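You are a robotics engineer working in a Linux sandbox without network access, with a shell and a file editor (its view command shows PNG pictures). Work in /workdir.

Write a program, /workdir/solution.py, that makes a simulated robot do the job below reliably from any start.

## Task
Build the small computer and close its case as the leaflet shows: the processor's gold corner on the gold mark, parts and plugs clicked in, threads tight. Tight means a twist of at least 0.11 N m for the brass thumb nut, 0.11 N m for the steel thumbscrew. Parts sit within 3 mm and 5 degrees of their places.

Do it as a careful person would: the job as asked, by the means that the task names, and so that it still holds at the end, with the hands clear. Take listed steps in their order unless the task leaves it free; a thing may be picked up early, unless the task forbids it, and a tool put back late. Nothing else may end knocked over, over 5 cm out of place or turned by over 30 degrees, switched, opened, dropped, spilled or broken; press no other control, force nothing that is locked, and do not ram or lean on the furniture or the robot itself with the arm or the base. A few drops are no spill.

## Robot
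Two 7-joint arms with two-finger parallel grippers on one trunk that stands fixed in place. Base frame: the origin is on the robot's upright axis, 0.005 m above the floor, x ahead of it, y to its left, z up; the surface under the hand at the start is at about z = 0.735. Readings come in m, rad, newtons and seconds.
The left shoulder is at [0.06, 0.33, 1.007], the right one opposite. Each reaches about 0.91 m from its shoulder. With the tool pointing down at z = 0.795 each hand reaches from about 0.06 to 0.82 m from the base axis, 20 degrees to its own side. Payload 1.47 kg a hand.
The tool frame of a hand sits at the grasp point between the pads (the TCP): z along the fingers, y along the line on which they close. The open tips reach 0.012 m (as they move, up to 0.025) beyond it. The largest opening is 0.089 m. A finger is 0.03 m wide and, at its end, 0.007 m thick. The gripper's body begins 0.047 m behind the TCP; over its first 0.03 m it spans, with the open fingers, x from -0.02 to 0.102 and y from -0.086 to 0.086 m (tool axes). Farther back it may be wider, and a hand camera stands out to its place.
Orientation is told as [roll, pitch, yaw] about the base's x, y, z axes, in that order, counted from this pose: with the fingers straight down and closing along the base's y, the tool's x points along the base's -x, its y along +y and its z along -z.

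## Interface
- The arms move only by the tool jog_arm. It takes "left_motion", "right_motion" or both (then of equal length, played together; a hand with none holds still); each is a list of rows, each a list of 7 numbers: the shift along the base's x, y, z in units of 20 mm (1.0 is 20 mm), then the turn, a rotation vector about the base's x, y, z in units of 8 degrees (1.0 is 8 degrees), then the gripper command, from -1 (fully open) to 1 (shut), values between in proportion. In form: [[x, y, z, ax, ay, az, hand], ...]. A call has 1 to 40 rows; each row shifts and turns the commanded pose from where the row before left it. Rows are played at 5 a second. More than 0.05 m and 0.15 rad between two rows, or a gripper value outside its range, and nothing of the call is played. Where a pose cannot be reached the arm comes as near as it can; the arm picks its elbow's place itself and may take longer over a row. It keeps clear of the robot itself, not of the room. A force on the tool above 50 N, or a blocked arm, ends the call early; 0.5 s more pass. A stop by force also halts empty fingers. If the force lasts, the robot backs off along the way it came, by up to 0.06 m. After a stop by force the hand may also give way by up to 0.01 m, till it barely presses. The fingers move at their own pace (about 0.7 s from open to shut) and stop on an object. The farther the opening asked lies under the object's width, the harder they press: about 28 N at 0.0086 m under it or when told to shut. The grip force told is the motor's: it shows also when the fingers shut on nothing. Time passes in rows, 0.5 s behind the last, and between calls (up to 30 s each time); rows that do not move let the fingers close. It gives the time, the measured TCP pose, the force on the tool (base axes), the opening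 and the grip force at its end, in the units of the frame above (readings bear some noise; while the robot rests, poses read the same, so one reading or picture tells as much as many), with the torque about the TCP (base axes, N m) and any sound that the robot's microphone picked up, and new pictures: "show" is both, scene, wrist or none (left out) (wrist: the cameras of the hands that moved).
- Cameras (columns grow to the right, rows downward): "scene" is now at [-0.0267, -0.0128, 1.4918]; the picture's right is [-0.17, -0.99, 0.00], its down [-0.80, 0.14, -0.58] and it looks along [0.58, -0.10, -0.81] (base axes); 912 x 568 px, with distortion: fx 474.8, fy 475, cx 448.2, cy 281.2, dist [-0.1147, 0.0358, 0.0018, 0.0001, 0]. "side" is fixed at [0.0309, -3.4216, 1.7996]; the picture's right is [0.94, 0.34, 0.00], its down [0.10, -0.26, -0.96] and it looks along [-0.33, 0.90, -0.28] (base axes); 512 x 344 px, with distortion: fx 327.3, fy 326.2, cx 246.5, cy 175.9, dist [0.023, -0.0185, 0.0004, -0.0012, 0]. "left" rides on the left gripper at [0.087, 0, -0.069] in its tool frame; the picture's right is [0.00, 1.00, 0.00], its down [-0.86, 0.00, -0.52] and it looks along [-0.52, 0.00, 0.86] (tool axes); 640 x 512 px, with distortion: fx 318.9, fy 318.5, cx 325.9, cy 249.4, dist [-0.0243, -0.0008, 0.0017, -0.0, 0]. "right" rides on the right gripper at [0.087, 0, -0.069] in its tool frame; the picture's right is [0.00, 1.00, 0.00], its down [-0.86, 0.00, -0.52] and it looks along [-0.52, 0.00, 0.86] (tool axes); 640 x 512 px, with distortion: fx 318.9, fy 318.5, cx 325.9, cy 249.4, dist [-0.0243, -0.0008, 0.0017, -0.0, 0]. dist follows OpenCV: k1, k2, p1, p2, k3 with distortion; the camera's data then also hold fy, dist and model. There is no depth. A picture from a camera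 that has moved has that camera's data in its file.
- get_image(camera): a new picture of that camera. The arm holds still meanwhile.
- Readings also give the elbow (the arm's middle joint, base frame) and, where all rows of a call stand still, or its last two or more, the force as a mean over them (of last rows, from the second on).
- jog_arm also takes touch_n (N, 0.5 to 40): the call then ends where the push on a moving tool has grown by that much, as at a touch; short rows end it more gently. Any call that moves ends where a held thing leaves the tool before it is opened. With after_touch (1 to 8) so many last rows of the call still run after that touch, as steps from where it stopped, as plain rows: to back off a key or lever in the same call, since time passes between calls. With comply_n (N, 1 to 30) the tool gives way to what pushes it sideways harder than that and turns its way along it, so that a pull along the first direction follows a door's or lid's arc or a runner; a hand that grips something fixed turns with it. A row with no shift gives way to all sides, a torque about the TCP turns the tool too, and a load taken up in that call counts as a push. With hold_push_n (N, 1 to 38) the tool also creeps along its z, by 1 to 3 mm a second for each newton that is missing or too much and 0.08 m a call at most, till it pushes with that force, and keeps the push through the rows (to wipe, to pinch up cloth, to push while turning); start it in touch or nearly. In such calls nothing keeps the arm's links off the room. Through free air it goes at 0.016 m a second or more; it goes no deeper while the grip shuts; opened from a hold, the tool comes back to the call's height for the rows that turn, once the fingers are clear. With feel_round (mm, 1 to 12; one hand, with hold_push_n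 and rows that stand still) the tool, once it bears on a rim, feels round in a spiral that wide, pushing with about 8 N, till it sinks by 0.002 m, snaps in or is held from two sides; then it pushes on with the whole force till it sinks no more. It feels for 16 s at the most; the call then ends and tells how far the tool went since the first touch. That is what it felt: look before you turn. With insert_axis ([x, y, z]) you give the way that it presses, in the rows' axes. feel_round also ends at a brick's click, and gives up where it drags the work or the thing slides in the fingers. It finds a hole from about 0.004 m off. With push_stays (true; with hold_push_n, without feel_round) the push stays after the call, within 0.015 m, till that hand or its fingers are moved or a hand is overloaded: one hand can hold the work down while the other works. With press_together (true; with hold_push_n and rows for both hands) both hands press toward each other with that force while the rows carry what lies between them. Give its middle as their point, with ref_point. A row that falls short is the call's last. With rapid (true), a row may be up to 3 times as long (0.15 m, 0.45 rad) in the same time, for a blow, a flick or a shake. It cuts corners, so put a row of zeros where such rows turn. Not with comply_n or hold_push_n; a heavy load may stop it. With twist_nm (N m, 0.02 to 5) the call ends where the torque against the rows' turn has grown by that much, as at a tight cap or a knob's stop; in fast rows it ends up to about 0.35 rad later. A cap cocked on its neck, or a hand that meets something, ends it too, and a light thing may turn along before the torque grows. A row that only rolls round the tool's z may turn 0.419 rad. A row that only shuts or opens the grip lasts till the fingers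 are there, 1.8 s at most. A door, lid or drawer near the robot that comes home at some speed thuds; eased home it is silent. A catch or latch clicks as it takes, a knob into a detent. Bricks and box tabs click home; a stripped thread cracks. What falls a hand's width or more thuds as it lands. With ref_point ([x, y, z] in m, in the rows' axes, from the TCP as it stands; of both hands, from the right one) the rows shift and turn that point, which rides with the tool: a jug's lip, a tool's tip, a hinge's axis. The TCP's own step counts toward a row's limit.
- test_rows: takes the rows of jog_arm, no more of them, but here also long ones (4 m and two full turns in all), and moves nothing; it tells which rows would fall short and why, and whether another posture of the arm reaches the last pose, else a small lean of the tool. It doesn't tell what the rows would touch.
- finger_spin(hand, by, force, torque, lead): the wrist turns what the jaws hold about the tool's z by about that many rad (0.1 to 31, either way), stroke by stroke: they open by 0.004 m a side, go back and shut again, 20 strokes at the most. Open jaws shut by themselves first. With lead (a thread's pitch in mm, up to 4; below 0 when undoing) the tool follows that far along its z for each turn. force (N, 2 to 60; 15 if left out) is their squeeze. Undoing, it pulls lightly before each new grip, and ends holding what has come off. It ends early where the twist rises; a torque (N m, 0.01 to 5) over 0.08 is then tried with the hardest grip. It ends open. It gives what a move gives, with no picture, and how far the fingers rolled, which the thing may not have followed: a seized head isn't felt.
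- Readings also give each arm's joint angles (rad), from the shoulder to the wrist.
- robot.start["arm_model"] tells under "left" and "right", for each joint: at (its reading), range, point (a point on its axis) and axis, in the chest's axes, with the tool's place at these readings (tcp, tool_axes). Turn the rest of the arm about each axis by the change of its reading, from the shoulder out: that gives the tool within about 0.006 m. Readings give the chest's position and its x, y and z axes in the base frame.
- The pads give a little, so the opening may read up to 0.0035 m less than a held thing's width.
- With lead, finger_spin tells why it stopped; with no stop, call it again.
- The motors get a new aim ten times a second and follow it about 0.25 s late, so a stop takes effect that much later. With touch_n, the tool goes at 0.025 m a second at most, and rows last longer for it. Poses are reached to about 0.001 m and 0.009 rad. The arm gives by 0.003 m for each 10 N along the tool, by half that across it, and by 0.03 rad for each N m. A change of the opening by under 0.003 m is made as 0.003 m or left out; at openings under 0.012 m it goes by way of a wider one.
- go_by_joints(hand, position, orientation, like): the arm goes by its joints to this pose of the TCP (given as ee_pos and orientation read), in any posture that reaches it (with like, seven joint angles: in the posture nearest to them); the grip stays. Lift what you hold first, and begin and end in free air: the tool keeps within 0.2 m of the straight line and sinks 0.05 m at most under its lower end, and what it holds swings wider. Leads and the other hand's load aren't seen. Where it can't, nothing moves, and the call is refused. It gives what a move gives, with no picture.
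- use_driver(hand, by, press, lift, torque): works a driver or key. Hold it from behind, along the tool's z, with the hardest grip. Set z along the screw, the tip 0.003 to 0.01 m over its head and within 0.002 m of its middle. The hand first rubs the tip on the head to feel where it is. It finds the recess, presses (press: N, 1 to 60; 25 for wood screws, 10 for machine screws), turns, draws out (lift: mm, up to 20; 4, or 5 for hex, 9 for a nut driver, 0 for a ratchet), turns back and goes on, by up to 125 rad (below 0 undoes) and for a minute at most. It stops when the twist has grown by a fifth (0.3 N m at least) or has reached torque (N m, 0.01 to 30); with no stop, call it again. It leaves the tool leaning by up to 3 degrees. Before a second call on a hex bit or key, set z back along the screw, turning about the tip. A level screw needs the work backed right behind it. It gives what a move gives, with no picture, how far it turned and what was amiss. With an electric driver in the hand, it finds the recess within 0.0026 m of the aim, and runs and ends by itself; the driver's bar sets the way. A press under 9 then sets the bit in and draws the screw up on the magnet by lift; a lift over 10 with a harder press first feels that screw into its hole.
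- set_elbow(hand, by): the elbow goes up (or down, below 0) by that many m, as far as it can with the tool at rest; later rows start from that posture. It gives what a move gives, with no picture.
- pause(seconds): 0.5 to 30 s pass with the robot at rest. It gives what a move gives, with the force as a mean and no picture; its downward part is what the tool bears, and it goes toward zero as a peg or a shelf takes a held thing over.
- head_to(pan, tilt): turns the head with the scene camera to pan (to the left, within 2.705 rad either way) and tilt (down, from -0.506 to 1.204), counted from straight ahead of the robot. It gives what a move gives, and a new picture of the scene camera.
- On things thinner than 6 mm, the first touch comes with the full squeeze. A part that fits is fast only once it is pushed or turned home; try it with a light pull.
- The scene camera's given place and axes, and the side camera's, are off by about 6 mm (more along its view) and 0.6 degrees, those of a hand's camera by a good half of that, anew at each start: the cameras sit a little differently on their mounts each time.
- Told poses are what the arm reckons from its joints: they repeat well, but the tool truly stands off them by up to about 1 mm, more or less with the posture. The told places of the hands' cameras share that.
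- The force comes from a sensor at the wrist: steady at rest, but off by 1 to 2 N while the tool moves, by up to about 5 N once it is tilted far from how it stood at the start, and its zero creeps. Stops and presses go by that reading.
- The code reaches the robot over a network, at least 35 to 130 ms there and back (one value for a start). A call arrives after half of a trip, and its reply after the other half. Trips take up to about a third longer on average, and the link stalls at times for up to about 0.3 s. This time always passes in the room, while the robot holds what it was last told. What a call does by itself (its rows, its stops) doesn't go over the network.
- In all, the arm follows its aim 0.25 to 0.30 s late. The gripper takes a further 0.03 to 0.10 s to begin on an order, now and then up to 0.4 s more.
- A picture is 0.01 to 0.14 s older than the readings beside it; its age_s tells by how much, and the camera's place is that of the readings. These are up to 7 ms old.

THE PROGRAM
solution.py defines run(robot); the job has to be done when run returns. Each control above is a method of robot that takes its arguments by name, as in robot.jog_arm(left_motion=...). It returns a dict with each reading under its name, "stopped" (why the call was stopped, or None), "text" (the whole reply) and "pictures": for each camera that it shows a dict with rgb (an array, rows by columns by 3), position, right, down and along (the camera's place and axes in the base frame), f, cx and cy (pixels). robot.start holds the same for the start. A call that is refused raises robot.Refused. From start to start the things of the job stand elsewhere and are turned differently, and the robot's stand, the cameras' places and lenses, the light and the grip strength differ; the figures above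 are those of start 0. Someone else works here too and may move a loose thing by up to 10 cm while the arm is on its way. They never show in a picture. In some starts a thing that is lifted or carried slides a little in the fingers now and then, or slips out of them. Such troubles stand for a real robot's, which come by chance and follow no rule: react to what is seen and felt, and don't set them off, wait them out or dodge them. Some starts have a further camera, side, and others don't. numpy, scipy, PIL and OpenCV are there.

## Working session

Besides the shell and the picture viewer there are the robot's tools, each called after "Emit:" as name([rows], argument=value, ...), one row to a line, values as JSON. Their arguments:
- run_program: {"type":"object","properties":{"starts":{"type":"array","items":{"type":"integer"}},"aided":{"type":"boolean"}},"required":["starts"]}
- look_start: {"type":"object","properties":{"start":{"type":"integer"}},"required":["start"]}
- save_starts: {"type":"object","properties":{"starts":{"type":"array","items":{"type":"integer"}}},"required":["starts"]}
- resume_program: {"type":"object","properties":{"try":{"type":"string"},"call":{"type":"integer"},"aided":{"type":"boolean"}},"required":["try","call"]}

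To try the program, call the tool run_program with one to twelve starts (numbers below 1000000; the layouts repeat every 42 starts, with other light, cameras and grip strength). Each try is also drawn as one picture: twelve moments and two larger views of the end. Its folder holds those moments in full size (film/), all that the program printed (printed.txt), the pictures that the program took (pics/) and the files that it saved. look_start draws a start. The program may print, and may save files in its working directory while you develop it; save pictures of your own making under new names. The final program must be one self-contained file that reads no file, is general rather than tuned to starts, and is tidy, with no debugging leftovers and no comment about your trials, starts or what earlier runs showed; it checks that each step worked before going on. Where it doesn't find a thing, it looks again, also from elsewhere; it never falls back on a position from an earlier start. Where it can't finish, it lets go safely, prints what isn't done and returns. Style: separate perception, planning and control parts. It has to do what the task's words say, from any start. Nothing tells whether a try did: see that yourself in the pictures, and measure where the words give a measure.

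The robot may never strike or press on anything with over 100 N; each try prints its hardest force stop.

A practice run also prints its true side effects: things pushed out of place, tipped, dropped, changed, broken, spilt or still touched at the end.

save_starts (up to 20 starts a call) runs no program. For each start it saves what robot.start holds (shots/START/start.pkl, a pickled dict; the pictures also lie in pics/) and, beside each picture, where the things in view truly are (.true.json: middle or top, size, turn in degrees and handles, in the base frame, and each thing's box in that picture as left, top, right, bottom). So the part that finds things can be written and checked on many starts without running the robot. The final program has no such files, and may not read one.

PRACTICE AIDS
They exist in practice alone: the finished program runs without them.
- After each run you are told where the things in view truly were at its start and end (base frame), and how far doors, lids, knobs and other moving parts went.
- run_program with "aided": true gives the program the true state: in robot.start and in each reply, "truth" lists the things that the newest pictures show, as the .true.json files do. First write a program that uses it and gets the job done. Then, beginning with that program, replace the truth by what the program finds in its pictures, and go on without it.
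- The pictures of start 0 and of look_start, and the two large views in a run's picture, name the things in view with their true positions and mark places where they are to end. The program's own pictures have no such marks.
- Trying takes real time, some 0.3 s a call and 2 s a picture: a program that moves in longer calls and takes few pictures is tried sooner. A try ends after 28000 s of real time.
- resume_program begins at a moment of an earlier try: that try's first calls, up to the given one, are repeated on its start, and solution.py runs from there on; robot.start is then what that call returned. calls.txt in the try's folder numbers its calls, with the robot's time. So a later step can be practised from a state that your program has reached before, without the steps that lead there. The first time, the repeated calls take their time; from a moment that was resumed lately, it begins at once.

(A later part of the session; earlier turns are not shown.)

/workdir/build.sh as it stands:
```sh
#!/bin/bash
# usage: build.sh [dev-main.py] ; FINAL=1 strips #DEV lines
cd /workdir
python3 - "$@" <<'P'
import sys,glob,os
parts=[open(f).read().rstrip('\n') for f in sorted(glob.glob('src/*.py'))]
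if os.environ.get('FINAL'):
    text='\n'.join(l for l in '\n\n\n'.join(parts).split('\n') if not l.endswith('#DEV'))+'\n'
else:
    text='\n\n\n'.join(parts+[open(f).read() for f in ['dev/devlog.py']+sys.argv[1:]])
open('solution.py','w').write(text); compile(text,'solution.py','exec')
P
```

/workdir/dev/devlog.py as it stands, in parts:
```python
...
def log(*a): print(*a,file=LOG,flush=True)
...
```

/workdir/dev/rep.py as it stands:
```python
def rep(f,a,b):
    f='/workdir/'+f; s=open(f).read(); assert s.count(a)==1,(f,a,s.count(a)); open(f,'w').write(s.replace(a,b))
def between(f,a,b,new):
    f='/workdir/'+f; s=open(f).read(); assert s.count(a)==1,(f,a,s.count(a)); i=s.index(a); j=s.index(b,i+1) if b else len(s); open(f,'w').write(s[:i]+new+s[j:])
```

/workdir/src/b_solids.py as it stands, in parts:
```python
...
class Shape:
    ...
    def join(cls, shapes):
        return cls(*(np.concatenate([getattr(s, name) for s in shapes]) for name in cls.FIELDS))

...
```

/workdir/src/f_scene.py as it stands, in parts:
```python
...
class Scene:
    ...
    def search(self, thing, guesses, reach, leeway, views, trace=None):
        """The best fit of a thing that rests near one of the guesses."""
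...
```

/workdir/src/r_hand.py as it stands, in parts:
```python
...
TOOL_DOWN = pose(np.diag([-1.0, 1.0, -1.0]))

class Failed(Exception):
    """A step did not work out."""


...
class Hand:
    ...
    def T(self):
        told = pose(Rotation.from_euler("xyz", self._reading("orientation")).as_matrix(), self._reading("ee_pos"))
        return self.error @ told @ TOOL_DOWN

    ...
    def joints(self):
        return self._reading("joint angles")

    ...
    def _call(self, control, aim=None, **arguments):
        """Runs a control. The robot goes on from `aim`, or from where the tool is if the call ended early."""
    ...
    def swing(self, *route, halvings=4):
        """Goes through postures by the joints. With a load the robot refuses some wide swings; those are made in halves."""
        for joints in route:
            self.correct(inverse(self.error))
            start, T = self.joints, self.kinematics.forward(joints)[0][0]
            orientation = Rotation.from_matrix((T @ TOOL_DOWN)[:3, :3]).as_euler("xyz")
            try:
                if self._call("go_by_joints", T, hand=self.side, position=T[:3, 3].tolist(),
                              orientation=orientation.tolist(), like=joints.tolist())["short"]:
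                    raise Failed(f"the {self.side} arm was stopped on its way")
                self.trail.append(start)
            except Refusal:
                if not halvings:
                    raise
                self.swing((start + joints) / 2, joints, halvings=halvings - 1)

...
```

```bash
cd /workdir; cat src/n_grasps.py
```

```text
APPROACH = 0.055
HOVER = 0.008
HAND_OVER_COST, SET_ASIDE_COST = 3.0, 11.0
CRAMPED_COST, DESPERATE_COST = 9.0, 15.0
STROKE = 1.6  # rad of one turning stroke on a thread
HOOD_LIFT, HOOD_TURNING_PLACE = 0.14, (0.56, -0.33)
GIVING_SLACK, TAKING_SLACK = 0.012, 0.018


@dataclass(eq=False)
class Stance:
    """How a hand stands to a part, and the opening that leaves its fingers room there."""
    hand: "Hand"
    grip: Grip
    twin: np.ndarray
    opening: float
    cost: float
    later: list = ()

    def tool(self, part_pose, back=0.0):
        return part_pose @ self.twin @ self.grip.backed(back)


def cheapest(stances):
    return min((stance for stance in stances if np.isfinite(stance.cost)), key=lambda stance: stance.cost, default=None)


def backward(T, distance):
    return T @ shift(z=-distance)


def upward(T, distance):
    return shift(z=1.3 * distance) @ T


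def finger_room(poses, width, scenery):
    """The opening for a grip that passes through some tool poses, and a cost that grows as the room shrinks."""
    scenery = scenery[np.linalg.norm(scenery.centre - poses[0][:3, 3], axis=1) < scenery.radius + 0.3]

    def free(opening, nudge=np.eye(4)):
        return all(gripper_shape(min(opening, WIDEST)).at(nudge @ T).clearance(scenery, 0.002) > 0.2 * MM for T in poses)

    slacks = list(itertools.takewhile(lambda slack: free(width + slack), np.array((0, 3, 5, 8, 12, 18, 26)) * MM))
    if len(slacks) < 2:
        return WIDEST, np.inf
    sideways = unit(np.cross(poses[0][:3, 1], Z))
    blocked = sum(not free(width + slacks[-1] / 2, shift(*sideways * step * MM)) for step in (-4, -1.5, 1.5, 4))
    return min(width + min(slacks[-1], MM + 0.65 * slacks[-1]), WIDEST), 0.15 * (7 - len(slacks)) ** 2 + 0.5 * blocked ** 2


def waists(part):
    """Places where a part as it lies has two opposite faces side by side: the middle, the way across and the width."""
    shape, up, found = part.shape[part.shape.hard], part.T[2, :3], {}
    for i in np.argsort(-np.prod(shape.half, 1))[:3]:
        R, half, centre = shape.R[i], shape.half[i], shape.centre[i]
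        closings = list(R.T)
        if shape.round[i]:
            level = unit(np.cross(R[:, 2], up + 0.01 * R[:, 0]))
            closings[:2] = axis_rotations(R[:, 2], np.array((0, -12, 12, -24, 24, -60, 60, 90)) * DEG) @ level
        top, along = centre + up * (0.999 - shape[[i]].cast(centre + up, -up[None])[0]), R[:, half.argmax()] * half.max()
        places = [centre, top] + [centre + share * along for share in (-0.7, 0.7) if half.max() > 0.012]
        for closing, place in itertools.product((way for way in closings if abs(way @ up) < 0.55), places):
            (near, _, facing_near), (far, _, facing_far) = (shape.cast(place + side * closing, -side * closing[None]) for side in (1, -1))
            if min(facing_near[0] @ closing, -facing_far[0] @ closing) > 0.98 and 2 - near[0] - far[0] < WIDEST - 0.01:
                middle = place + closing * (far - near) / 2
                found[tuple(np.r_[middle * 400, np.abs(closing) * 20, closing @ up * 20].round())] = middle, closing, 2 - near[0] - far[0]
    return found.values()


def loose_grips(part, scenery):
    """Grips from above that have room on a part as it lies, with the deepest bite for each way of standing to it."""
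    up = part.T[2, :3]
    scenery = scenery[np.linalg.norm(scenery.centre - part.T[:3, 3], axis=1) < scenery.radius + 0.25].at(inverse(part.T))
    for (middle, closing, width), lean, aside in itertools.product(waists(part), (0, -0.25, 0.25, -0.45, 0.45, -0.65, 0.65), (0, -12, 12)):
        along = unit(closing * (closing @ up) - up + lean * np.cross(closing, up))
        lever = np.linalg.norm(np.cross(middle - part.middle, up))
        for bite in (14, 8, 4, 2.5, 1.5):
            tips = middle / MM + bite * along + aside * np.cross(closing, along)
            grips = [grip for grip in pinch(tips, along, closing, round(width / MM, 1), 3 / min(bite, 15 - abs(aside)) + 30 * lever + abs(lean))
                     if all(gripper_shape(grip.width + slack).at(grip.T).clearance(scenery, 0.002) > 0.2 * MM for slack in (3 * MM, 0))]
            if grips and gripper_shape(grips[0].width + 1.5 * MM).at(grips[0].T).clearance(part.shape, 0.002) > 0.5 * MM:
                yield from grips
                break


@functools.lru_cache(200)
def second_grips(part, grip):
    """The grips that have room on a part beside a first one: each with its twin, its opening and a cost for little room."""
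    def swept(width, slack):
        opened = gripper_shape(min(width + slack, WIDEST))
        return Shape.join([gripper_shape(width), opened, opened.at(shift(z=-0.025))])

    holding, found = swept(grip.width, GIVING_SLACK).at(grip.T), []
    for new in (*part.grips, *part.spare_grips):
        taking = swept(new.width, TAKING_SLACK).at(new.T)
        for twin in (twin for twin in part.twins if (twin @ new.T)[:3, 2] @ grip.T[:3, 2] < 0.3):
            room = taking.at(twin).clearance(holding, 0.005)
            if room > -0.5 * MM:
                found.append((new, twin, min(new.width + TAKING_SLACK, WIDEST), 4 * max(0, 1.5 - room / MM) - 50 * room))
    return found


class Planner:
    """Chooses grips, viewpoints and routes for the hands as they stand in the scene."""

    def __init__(self, scene, hands):
        self.scene, self.hands = scene, hands
        self.failures = []  # the hands and tool poses at which a step went wrong
        self.graze = 0.0    # by how much the fingers may overlap the scenery, once they have found no room
        self.parked = {hand: Reach(hand.kinematics, scene.obstacles()).posture([self.parking(hand)])[0] for hand in hands}

    @staticmethod
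    def parking(hand):
        return facing(-Z, X, (0.4, 0.34 if hand.side == "left" else -0.43, 1.13))

    def partner(self, hand):
        return self.hands[hand is self.hands[0]]

    def blame(self, hand, T):
        """A cost that makes a hand stand otherwise where a step has gone wrong before."""
        return sum(1 + (gap(T, tool)[1] < 0.1) for other, tool in self.failures if other is hand and gap(T, tool)[0] < 0.12)

    def reach(self, hand, partner_joints=None, without=None, hands_meet=False, load=None):
        partner = self.partner(hand)
        places, radii = Reach(partner.kinematics, None, load=partner.load).balls(partner.joints if partner_joints is None else partner_joints)
        count = len(partner.kinematics.ball_radii if hands_meet else radii)
        return Reach(hand.kinematics, self.scene.obstacles(hand.part, without), (places[:, :count], radii[:count]), load or hand.load)

    def route(self, hand, poses):
        """Postures that lead to above the first pose, in a posture that suits them all; None if there are none."""
        reach = self.reach(hand, hands_meet=bool(self.partner(hand).part))
        joints, cost = reach.posture([reach.above(poses[0]), *poses], hand.joints)
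        return self.reach(hand).route(hand.joints, joints, hand.trail) if np.isfinite(cost) else None

    def is_free(self, part):
        """Whether a part can be swung about with the arm."""
        return part.meeting is None and part is not self.scene.hood and not part.engaged

    def carrying(self, part, start, end):
        """The poses through which a plug or the hood is carried straight; none for parts that swing with the arm."""
        if part.meeting is not None:
            return [shift(*self.scene.case.T[:3, :3] @ part.detour * MM) @ halfway(start, end), end]
        if part is not self.scene.hood:
            return []
        height, yaw = self.scene.level + HOOD_LIFT, wrap(yaw_of(end) - yaw_of(start))
        turning = [flat_pose(*HOOD_TURNING_PLACE, height, yaw_of(start) + angle) for angle in np.linspace(0, yaw, 6)]
        nearer = shift(*self.scene.case.T[:3, 0] * min(0, 0.62 - start[0, 3])) @ start
        return [shift(z=0.04) @ start] + [shift(z=height - T[2, 3]) @ T for T in (nearer, *turning, end)] + [end]

    def stances(self, part, part_pose, hand, grip, way_out, carried=(), twins=None):
        """A stance for each twin of a part at a pose; `way_out` gives the tool's pose before or after."""
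        scenery = self.scene.finger_obstacles(part, self.graze)
        load = None if grip in part.presses else part.bounds.at(inverse(grip.T))
        reach = self.reach(hand, self.parked[self.partner(hand)], part, load=load)
        for twin in twins or part.twins:
            T, *later = (pose @ twin @ grip.T for pose in (part_pose, *carried))
            if T[2, 2] < -0.3:
                opening, cost = finger_room([T, way_out(T, 0.02), way_out(T, APPROACH), *later], grip.width, scenery)
                if np.isfinite(cost):
                    cost += reach.posture([reach.above(way_out(T, APPROACH)), T, *later])[1]
                    yield Stance(hand, grip, twin, opening, cost + self.blame(hand, T) + 0.1 * grip.cost, later)

    def seating(self, part, hand, grip):
        """The best stance for setting a part into its seat with a grip."""
        if part.pitch and (grip.T[2, 2] > -0.87 or abs(grip.T[2, 1]) > 0.1):
            return None
        seat = self.scene.case.T @ shift(z=part.drop) @ part.seat
        further = [seat @ turn(-Z * STROKE * share) for share in (0.5, 1) if part.pitch]
        if part.meeting is not None and not hand.part:
            further = self.carrying(part, seat, self.scene.case.T @ part.meeting)
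        return cheapest(self.stances(part, seat, hand, grip, upward, further))

    def pressing(self, part):
        """The best stance for pressing on the top of a part that rests in its seat."""
        return cheapest(stance for hand, grip in itertools.product(self.hands, part.presses)
                        for stance in self.stances(part, self.scene.case.T @ part.seat, hand, grip, upward))

    def can_lay(self, hand, T):
        """Whether the hand can bring its part to a pose from above."""
        return bool(cheapest(self.stances(hand.part, shift(z=0.002) @ T, hand, hand.grip, upward, twins=hand.part.twins[:1])))

    def free_place(self, hand):
        """A pose at which the held part touches the bench in a free place, or None. It is turned otherwise after each failure."""
        part, scene = hand.part, self.scene
        spots = apply(scene.case.T, [(x, y, 0.02) for x in np.arange(-0.17, 0.16, 0.03) for y in np.arange(-0.5, 0.52, 0.03)])
        room = scene.obstacles(part, scene.bench).distance(spots) - part.size
        attitude = hand.aim if hand.aim[2, 2] < -0.7 else facing(-Z, X)
        for spot in spots[np.argsort(0.05 * np.linalg.norm(spots - hand.aim[:3, 3], axis=1) - np.minimum(room, 0.06))[:40]]:
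            for way in turns(4):
                lying = pose((turn(Z * len(self.failures)) @ way @ attitude)[:3, :3], spot) @ inverse(hand.grip.T)
                lowest = Shape.join([part.shape, gripper_shape(hand.grip.width).at(hand.grip.T)]).at(lying).corners()[:, 2].min()
                lying = shift(z=scene.level - lowest) @ lying
                if self.can_lay(hand, lying):
                    return lying
        return None

    def takings(self, part, giver, grip, costs):
        """The stances in which the other hand can take a part from a grip, with the costs from there on."""
        taker = self.partner(giver)
        if part.meeting is not None and giver.side == "left":
            return []
        return [Stance(taker, new, twin, opening, HAND_OVER_COST + new.cost + costs[taker, new] + cost)
                for new, twin, opening, cost in second_grips(part, grip) if np.isfinite(costs[taker, new])]

    def costs_to_seat(self, part):
        """For each hand and grip, the cost of getting the part seated from there, by hand-overs if need be."""
        costs = {}
        for hand, grip in itertools.product(self.hands, (*part.grips, *part.spare_grips)):
            seating = self.seating(part, hand, grip) if grip in part.grips else None
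            costs[hand, grip] = seating.cost if seating else np.inf
        for _ in range(2 if part.spare_grips else 0):
            costs = {key: min([cost, *(stance.cost for stance in self.takings(part, *key, costs))]) for key, cost in costs.items()}
        return costs

    def picking(self, part, costs):
        """The stance in which to pick a part up: with its own grips if they have room, else with any that has."""
        def rated(hand, grip, onward, twins):
            for stance in self.stances(part, part.T, hand, grip, backward, carried, twins):
                stance.cost += grip.cost + onward + 3 * abs(stance.tool(part.T)[2, 1])
                yield stance

        carried = self.carrying(part, part.T, self.scene.case.T @ (part.seat if part.meeting is None else part.meeting))
        twins = CELL_TURNS if part.shape is CELL and not part.home else part.twins
        best = cheapest(stance for key, cost in costs.items() if np.isfinite(cost) for stance in rated(*key, cost, twins))
        if part is self.scene.hood or best and best.cost < (SET_ASIDE_COST + 2 if carried else CRAMPED_COST - 1):
            return best
        scenery = self.scene.finger_obstacles(part, self.graze)
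        grips = sorted(loose_grips(part, scenery), key=lambda grip: grip.cost + finger_room([part.T @ grip.T], grip.width, scenery)[1])
        loose = (stance for grip in grips for hand in self.hands for stance in rated(hand, grip, 1, part.twins[:1]) if np.isfinite(stance.cost))
        for count, stance in enumerate(itertools.islice(loose, 720 // len(part.twins))):
            if not best or stance.cost < best.cost:
                ways = [self.seating(part, stance.hand, stance.grip), *self.takings(part, stance.hand, stance.grip, costs)]
                stance.cost += min([SET_ASIDE_COST - 1, *(way.cost for way in ways if way)])
                best = cheapest([stance, best or stance])
            if count > 60 and best.cost < CRAMPED_COST:
                break
        return best

    def dragging(self, part):
        """The stance for dragging a part by its top, a little way to where it has more room."""
        scene, placed = self.scene, part.placed
        scenery, points = scene.scenery(part, scene.bench), placed.inner_points(100)[0]
        length = max(part.T[:3, :3].T * part.bounds.half.T * (1, 1, 0), key=np.linalg.norm)
        overlap = min(0, placed.clearance(scenery)) - 2.5 * MM

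        def is_open(step):
            return (scene.bench.placed.distance(np.r_[(part.centre + 2 * step)[:2], scene.level]) < MM
                    and all(placed.at(shift(*share * step)).clearance(scenery) > overlap for share in (0.25, 0.5, 0.75, 1)))

        steps = [distance * way[:3, :3] @ unit(length) for distance in (0.045, 0.02) for way in turns(16)]
        steps.sort(key=lambda step: -np.minimum(scenery.distance(points + step + 0.012 * Z), 0.04).mean())
        places = [part.centre + share * length for share in (0, -0.5, 0.5)]
        tops = [place + Z * (1 - min(2, *placed.cast(place + Z, -Z[None])[0])) for place in places]
        for step, top in itertools.product(filter(is_open, steps), (top for top in tops if top[2] > scene.level)):
            frame = inverse(part.T) @ facing(Z, step, top)
            grips = [Grip(frame @ grip.T, 0, 10 * grip.cost) for closing in (X, Y) for grip in top_pinch(0 * Z, closing, 0)]
            stance = cheapest(stance for hand, grip in itertools.product(self.hands, grips)
                              for stance in self.stances(part, part.T, hand, grip, backward, [shift(*step) @ part.T], part.twins[:1]))
            if stance:
                return stance
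        return None

    def picking_cost(self, part, hood_pose):
        """What it would cost to pick a part up and seat it if the hood stood at that pose."""
        hood = self.scene.hood
        hood.T, actual = hood_pose, hood.T
        stance, hood.T = self.picking(part, self.costs_to_seat(part)), actual
        return stance.cost if stance else np.inf

    def hood_removal(self, part):
        """The stance for taking the hood to a free place right of the case, away from a part."""
        hood, scenery = self.scene.hood, self.scene.scenery(self.scene.hood, self.scene.bench)
        places = [self.scene.case.T @ flat_pose(x, y, 0, yaw * DEG)
                  for x, y, yaw in itertools.product((0, 0.05, -0.05, 0.1, 0.16), (-0.43, -0.47, -0.39, -0.32), (-90, 90))]
        free = [shift(z=0.012) @ T for T in places if HOOD_BULK.at(T).clearance(scenery) > 0.015]
        free.sort(key=lambda T: -min(HOOD_BULK.at(T).distance(part.centre), 0.1))
        return cheapest(stance for T in free[:8] for grip in hood.grips
                        for stance in self.stances(hood, hood.T, self.hands[1], grip, backward, self.carrying(hood, hood.T, T)))

    def way_up(self, hand):
        """The pose above a hand at which it is clear of everything: drawn toward the shoulder if it is out of reach."""
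        reach, inward = self.reach(hand), unit((hand.kinematics.shoulder - hand.aim[:3, 3]) * (1, 1, 0))
        poses = (reach.above(shift(*inward * distance) @ hand.aim) for distance in (0, 0.015, 0.03, 0.06))
        return next((T for T in poses if len(hand.kinematics.postures(T))), hand.aim)

    def meeting_poses(self, giver, taken, reach):
        """Poses in free air at which the held part could pass to a second tool pose in its frame, each with a cost."""
        given = giver.grip.T
        spread = facing(unit(given[:3, 2] - taken[:3, 2]), given[:3, 2] + taken[:3, 2] + 0.01 * given[:3, 0], giver.part.middle)
        toward_taker = facing(-Y if giver.side == "left" else Y, -Z) @ inverse(spread)
        rolls = (0, -35, 35) if given[:3, 2] @ taken[:3, 2] > -0.9 else (0, -90, 90, 180)
        for (y, cost), yaw, roll in itertools.product(((0.2, 0), (0.08, 0.3)), (0, -35, 35), rolls):
            T = shift(*apply(self.scene.case.T, (-0.05, y, 0.06))) @ turn(Z * yaw * DEG) @ turn(Y * roll * DEG) @ toward_taker
            T = max((reach.above(T @ tool) @ inverse(tool) for tool in (given, taken)), key=lambda raised: raised[2, 3])
            yield T, cost + 4 * (T[2, 3] - self.scene.level)

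    def meeting(self, giver, taking):
        """The pose at which a part is best handed over, and its cost."""
        part, taken, case = giver.part, taking.tool(np.eye(4)), self.scene.case.T
        alone, best = Reach(giver.kinematics, self.scene.obstacles(part), load=giver.load), (None, np.inf)
        for T, surcharge in self.meeting_poses(giver, taken, alone) if part.meeting is None else [(case @ part.meeting, 0)]:
            joints, cost = alone.posture([T @ giver.grip.T, backward(T @ giver.grip.T, APPROACH)], giver.joints)
            cost += surcharge + self.blame(giver, T @ giver.grip.T) + self.blame(taking.hand, T @ taken)
            if cost < best[1]:
                beside, before = self.reach(taking.hand, joints, part, hands_meet=True), backward(T @ taken, 2 * APPROACH)
                way = [beside.above(before), before, *(later @ taken for later in (T, *self.carrying(part, T, case @ part.seat)))]
                best = min(best, (T, cost + beside.posture(way)[1]), key=lambda option: option[1])
        return best

    def route_to_see(self, hand, target, sights):
        """A route to the first of some sights of a target (direction, distance, camera sides) that the hand can get to."""
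        partner = self.partner(hand)
        raised = Reach(partner.kinematics, self.scene.obstacles()).posture([shift(z=0.04) @ partner.aim], partner.joints, 20)[0]
        reach = self.reach(hand, None if raised is None else np.array([partner.joints, raised]))
        for direction, distance, sides in sights:
            poses = [T for T in (tool_to_see(target, direction, distance, side) for side in sides) if reach.hand_room(T) > 0.022]
            joints, cost, T = min(((*reach.posture([T], hand.joints), T) for T in poses), key=lambda option: option[1], default=(0, np.inf, 0))
            if cost < 1.3 and reach.room(joints).min() > 0.018:
                route = reach.route(hand.joints, joints, hand.trail, roundabout=False)
                if route:
                    return route
        return []

    def route_to_watch(self, holder):
        """A route to where the other hand's camera best tells where a held part is."""
        part, hand = holder.part, self.partner(holder)
        foot = part.T @ shift(z=part.depth / 2)
        scenery = Shape.join([self.scene.scenery(part), gripper_shape(holder.width).at(holder.T)])
        target, nearest = apply(part.T, part.middle * (1, 1, 0.5)), 0.19 + part.size

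        def information(camera):
            edges = Edges(View.imagined(camera), part.placed, scenery, 3 + 30 * part.size)
            J = edges.jacobian(foot) * np.repeat((MM, DEG), 3) * edges.weight[:, None]
            return J.T @ J

        def doubt(direction):
            variances = np.diag(np.linalg.inv(known + information(facing(-direction, Z, target + direction * nearest))))
            crossing = max(0, (unit(holder.kinematics.shoulder - target) - unit(hand.kinematics.shoulder - target)) @ direction)
            return variances @ (1, 1, 0.3, 0.1, 0.1, 0) * (1 + 6 * crossing)

        known = information(holder.T @ CAMERA_ON_TOOL) + np.eye(6)
        directions = [bearing(azimuth, tilt) for azimuth in range(0, 360, 30) for tilt in (40, 58)]
        sights = [(value * (nearest + further) ** 2, direction, nearest + further)
                  for direction, value in zip(directions, map(doubt, directions)) for further in (0, 0.04, 0.09)]
        return self.route_to_see(hand, target, [(direction, distance, [side * unit(np.cross(Z, direction)) - Z for side in (0, -1, 1, -9, 9)])
                                                for _, direction, distance in sorted(sights, key=lambda sight: sight[0])])
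```

```bash
cd /workdir; head -22 src/a_geometry.py; cat > dev/ev.py <<'P'
import sys,glob,re,os
run=sys.argv[1]; only=sys.argv[2:]
for d in sorted(glob.glob('/workdir/runs/%s_start*'%run),key=lambda d:int(d.split('start')[-1])):
    n=d.split('start')[-1]
    if only and n not in only or not os.path.exists(d+'/log.txt'): continue
    part,ev,first,t='survey',{}, {},0
    for i,l in enumerate(open(d+'/log.txt'),1):
        m=re.search(r' t=([\d.]+)',l)
        if m: t=m.group(1)
        if l.startswith('PART'):
            name=l[5:].split(' cpu')[0]
            if name!=part: part=name; first.setdefault(part,i)
        elif l.startswith('FAILED'): ev.setdefault(part,[]).append(l.split('Failed: ')[-1].split('Refusal: ')[-1].strip().replace('it slipped out of the fingers','SLIP').replace('the '+part+' ','').replace('the fingers ','')[:34]+'@%d'%i)
        elif l.startswith(('DROP','GAVE UP')): ev.setdefault(part,[]).append(l[:7].split()[0])
        elif l.startswith(('  set aside','  draw','  nudge')): ev.setdefault(part,[]).append(l.split()[0])
    print('==',n,'t',t)
    for p,e in ev.items(): print('  ',p,'(%s):'%first.get(p,1),'; '.join(e))
P
```

```text
import collections
import functools
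import itertools
from dataclasses import dataclass

import cv2
import numpy as np
from scipy import ndimage
from scipy.optimize import least_squares
from scipy.sparse.csgraph import dijkstra
from scipy.spatial.distance import cdist
from scipy.spatial.transform import Rotation

MM = 1e-3
DEG = np.pi / 180
X, Y, Z = np.eye(3)


# ======================================================================================
# Geometry: poses are 4 x 4 matrices, lengths are in metres
# ======================================================================================
```

```bash
cd /workdir; python3 - <<'P'
exec(open('/workdir/dev/rep.py').read())
rep('src/a_geometry.py','import itertools\n','import itertools\nimport warnings\n')
rep('src/r_hand.py','''            orientation = Rotation.from_matrix((T @ TOOL_DOWN)[:3, :3]).as_euler("xyz")
            try:
                if self._call("go_by_joints", T, hand=self.side, position=T[:3, 3].tolist(),
                              orientation=orientation.tolist(), like=joints.tolist())["short"]:''','''            try:
                if self._call("go_by_joints", T, hand=self.side, position=T[:3, 3].tolist(),
                              orientation=orientation_of(T).tolist(), like=joints.tolist())["short"]:''')
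rep('src/r_hand.py','''class Failed(Exception):''','''def orientation_of(T):
    """A tool pose's roll, pitch and yaw as the robot counts them. Where they are not unique, any of them will do."""
    with warnings.catch_warnings():
        warnings.simplefilter("ignore")
        return Rotation.from_matrix((T @ TOOL_DOWN)[:3, :3]).as_euler("xyz")


class Failed(Exception):''')
P
./build.sh dev/full.py && mkdir -p /tmp/w && cd /tmp/w && python3 -c "
import runpy; m=runpy.run_path('/workdir/solution.py'); import numpy as np
print(m['orientation_of'](m['facing'](m['X'],m['Z'])))"; cd /workdir; cat dev/dry.sh; cat dev/t_dry.py; df -h /workdir | tail -1
```

```text
#!/bin/bash
cd /workdir; export OMP_NUM_THREADS=1 OPENBLAS_NUM_THREADS=1
python3 dev/t_dry.py "$@" 2>&1 | tee /tmp/dry_$1.out | grep -vE "^      #|over seat|down\?|clicked|pressed|started|centre by|RESULT|watch $|FELT|top at|cpu" | sed 's/\[[^]]*\]//g' | tr -d '\n' | sed 's/PART/\n/g; s/== /\n==/g; s/  */ /g' | grep -E "==|pick|FAILED|GAVEUP" | cut -c1-${W:-400}
exec(open('/workdir/dev/lab.py').read()); exec(open('/workdir/dev/fake.py').read())
RUNS={int(r.split('start')[1].split('/')[0]):r.split('/')[1] for r in sorted(glob.glob('runs/*/found.pkl'))}
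for i in [int(a) for a in sys.argv[1:] if a.isdigit()]: print('== start',i); dry(i,None,[a for a in sys.argv[1:] if not a.isdigit()])
/dev/vda        252G  5.6G   76G   7% /Traceback (most recent call last):
  File "<string>", line 2, in <module>
    import runpy; m=runpy.run_path('/workdir/solution.py'); import numpy as np
                    ~~~~~~~~~~~~~~^^^^^^^^^^^^^^^^^^^^^^^^
  File "<frozen runpy>", line 294, in run_path
  File "<frozen runpy>", line 98, in _run_module_code
  File "<frozen runpy>", line 88, in _run_code
  File "/workdir/solution.py", line 2775, in <module>
    _wrap()
    ~~~~~^^
  File "/workdir/solution.py", line 2767, in _wrap
    N=int(os.getcwd().split('start')[-1]); sv,ins=Builder.survey,Builder.install
ValueError: invalid literal for int() with base 10: '/tmp/w'
```

```bash
mkdir -p /tmp/w_start1 && cd /tmp/w_start1 && python3 -c "
import runpy; m=runpy.run_path('/workdir/solution.py'); import numpy as np
print(m['orientation_of'](m['facing'](m['X'],m['Z'])))"; free -m
```

```text
[3.14 1.57 0.  ]
               total        used        free      shared  buff/cache   available
Mem:            3984         376        3483          13         359        3608
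Swap:              0           0           0
```

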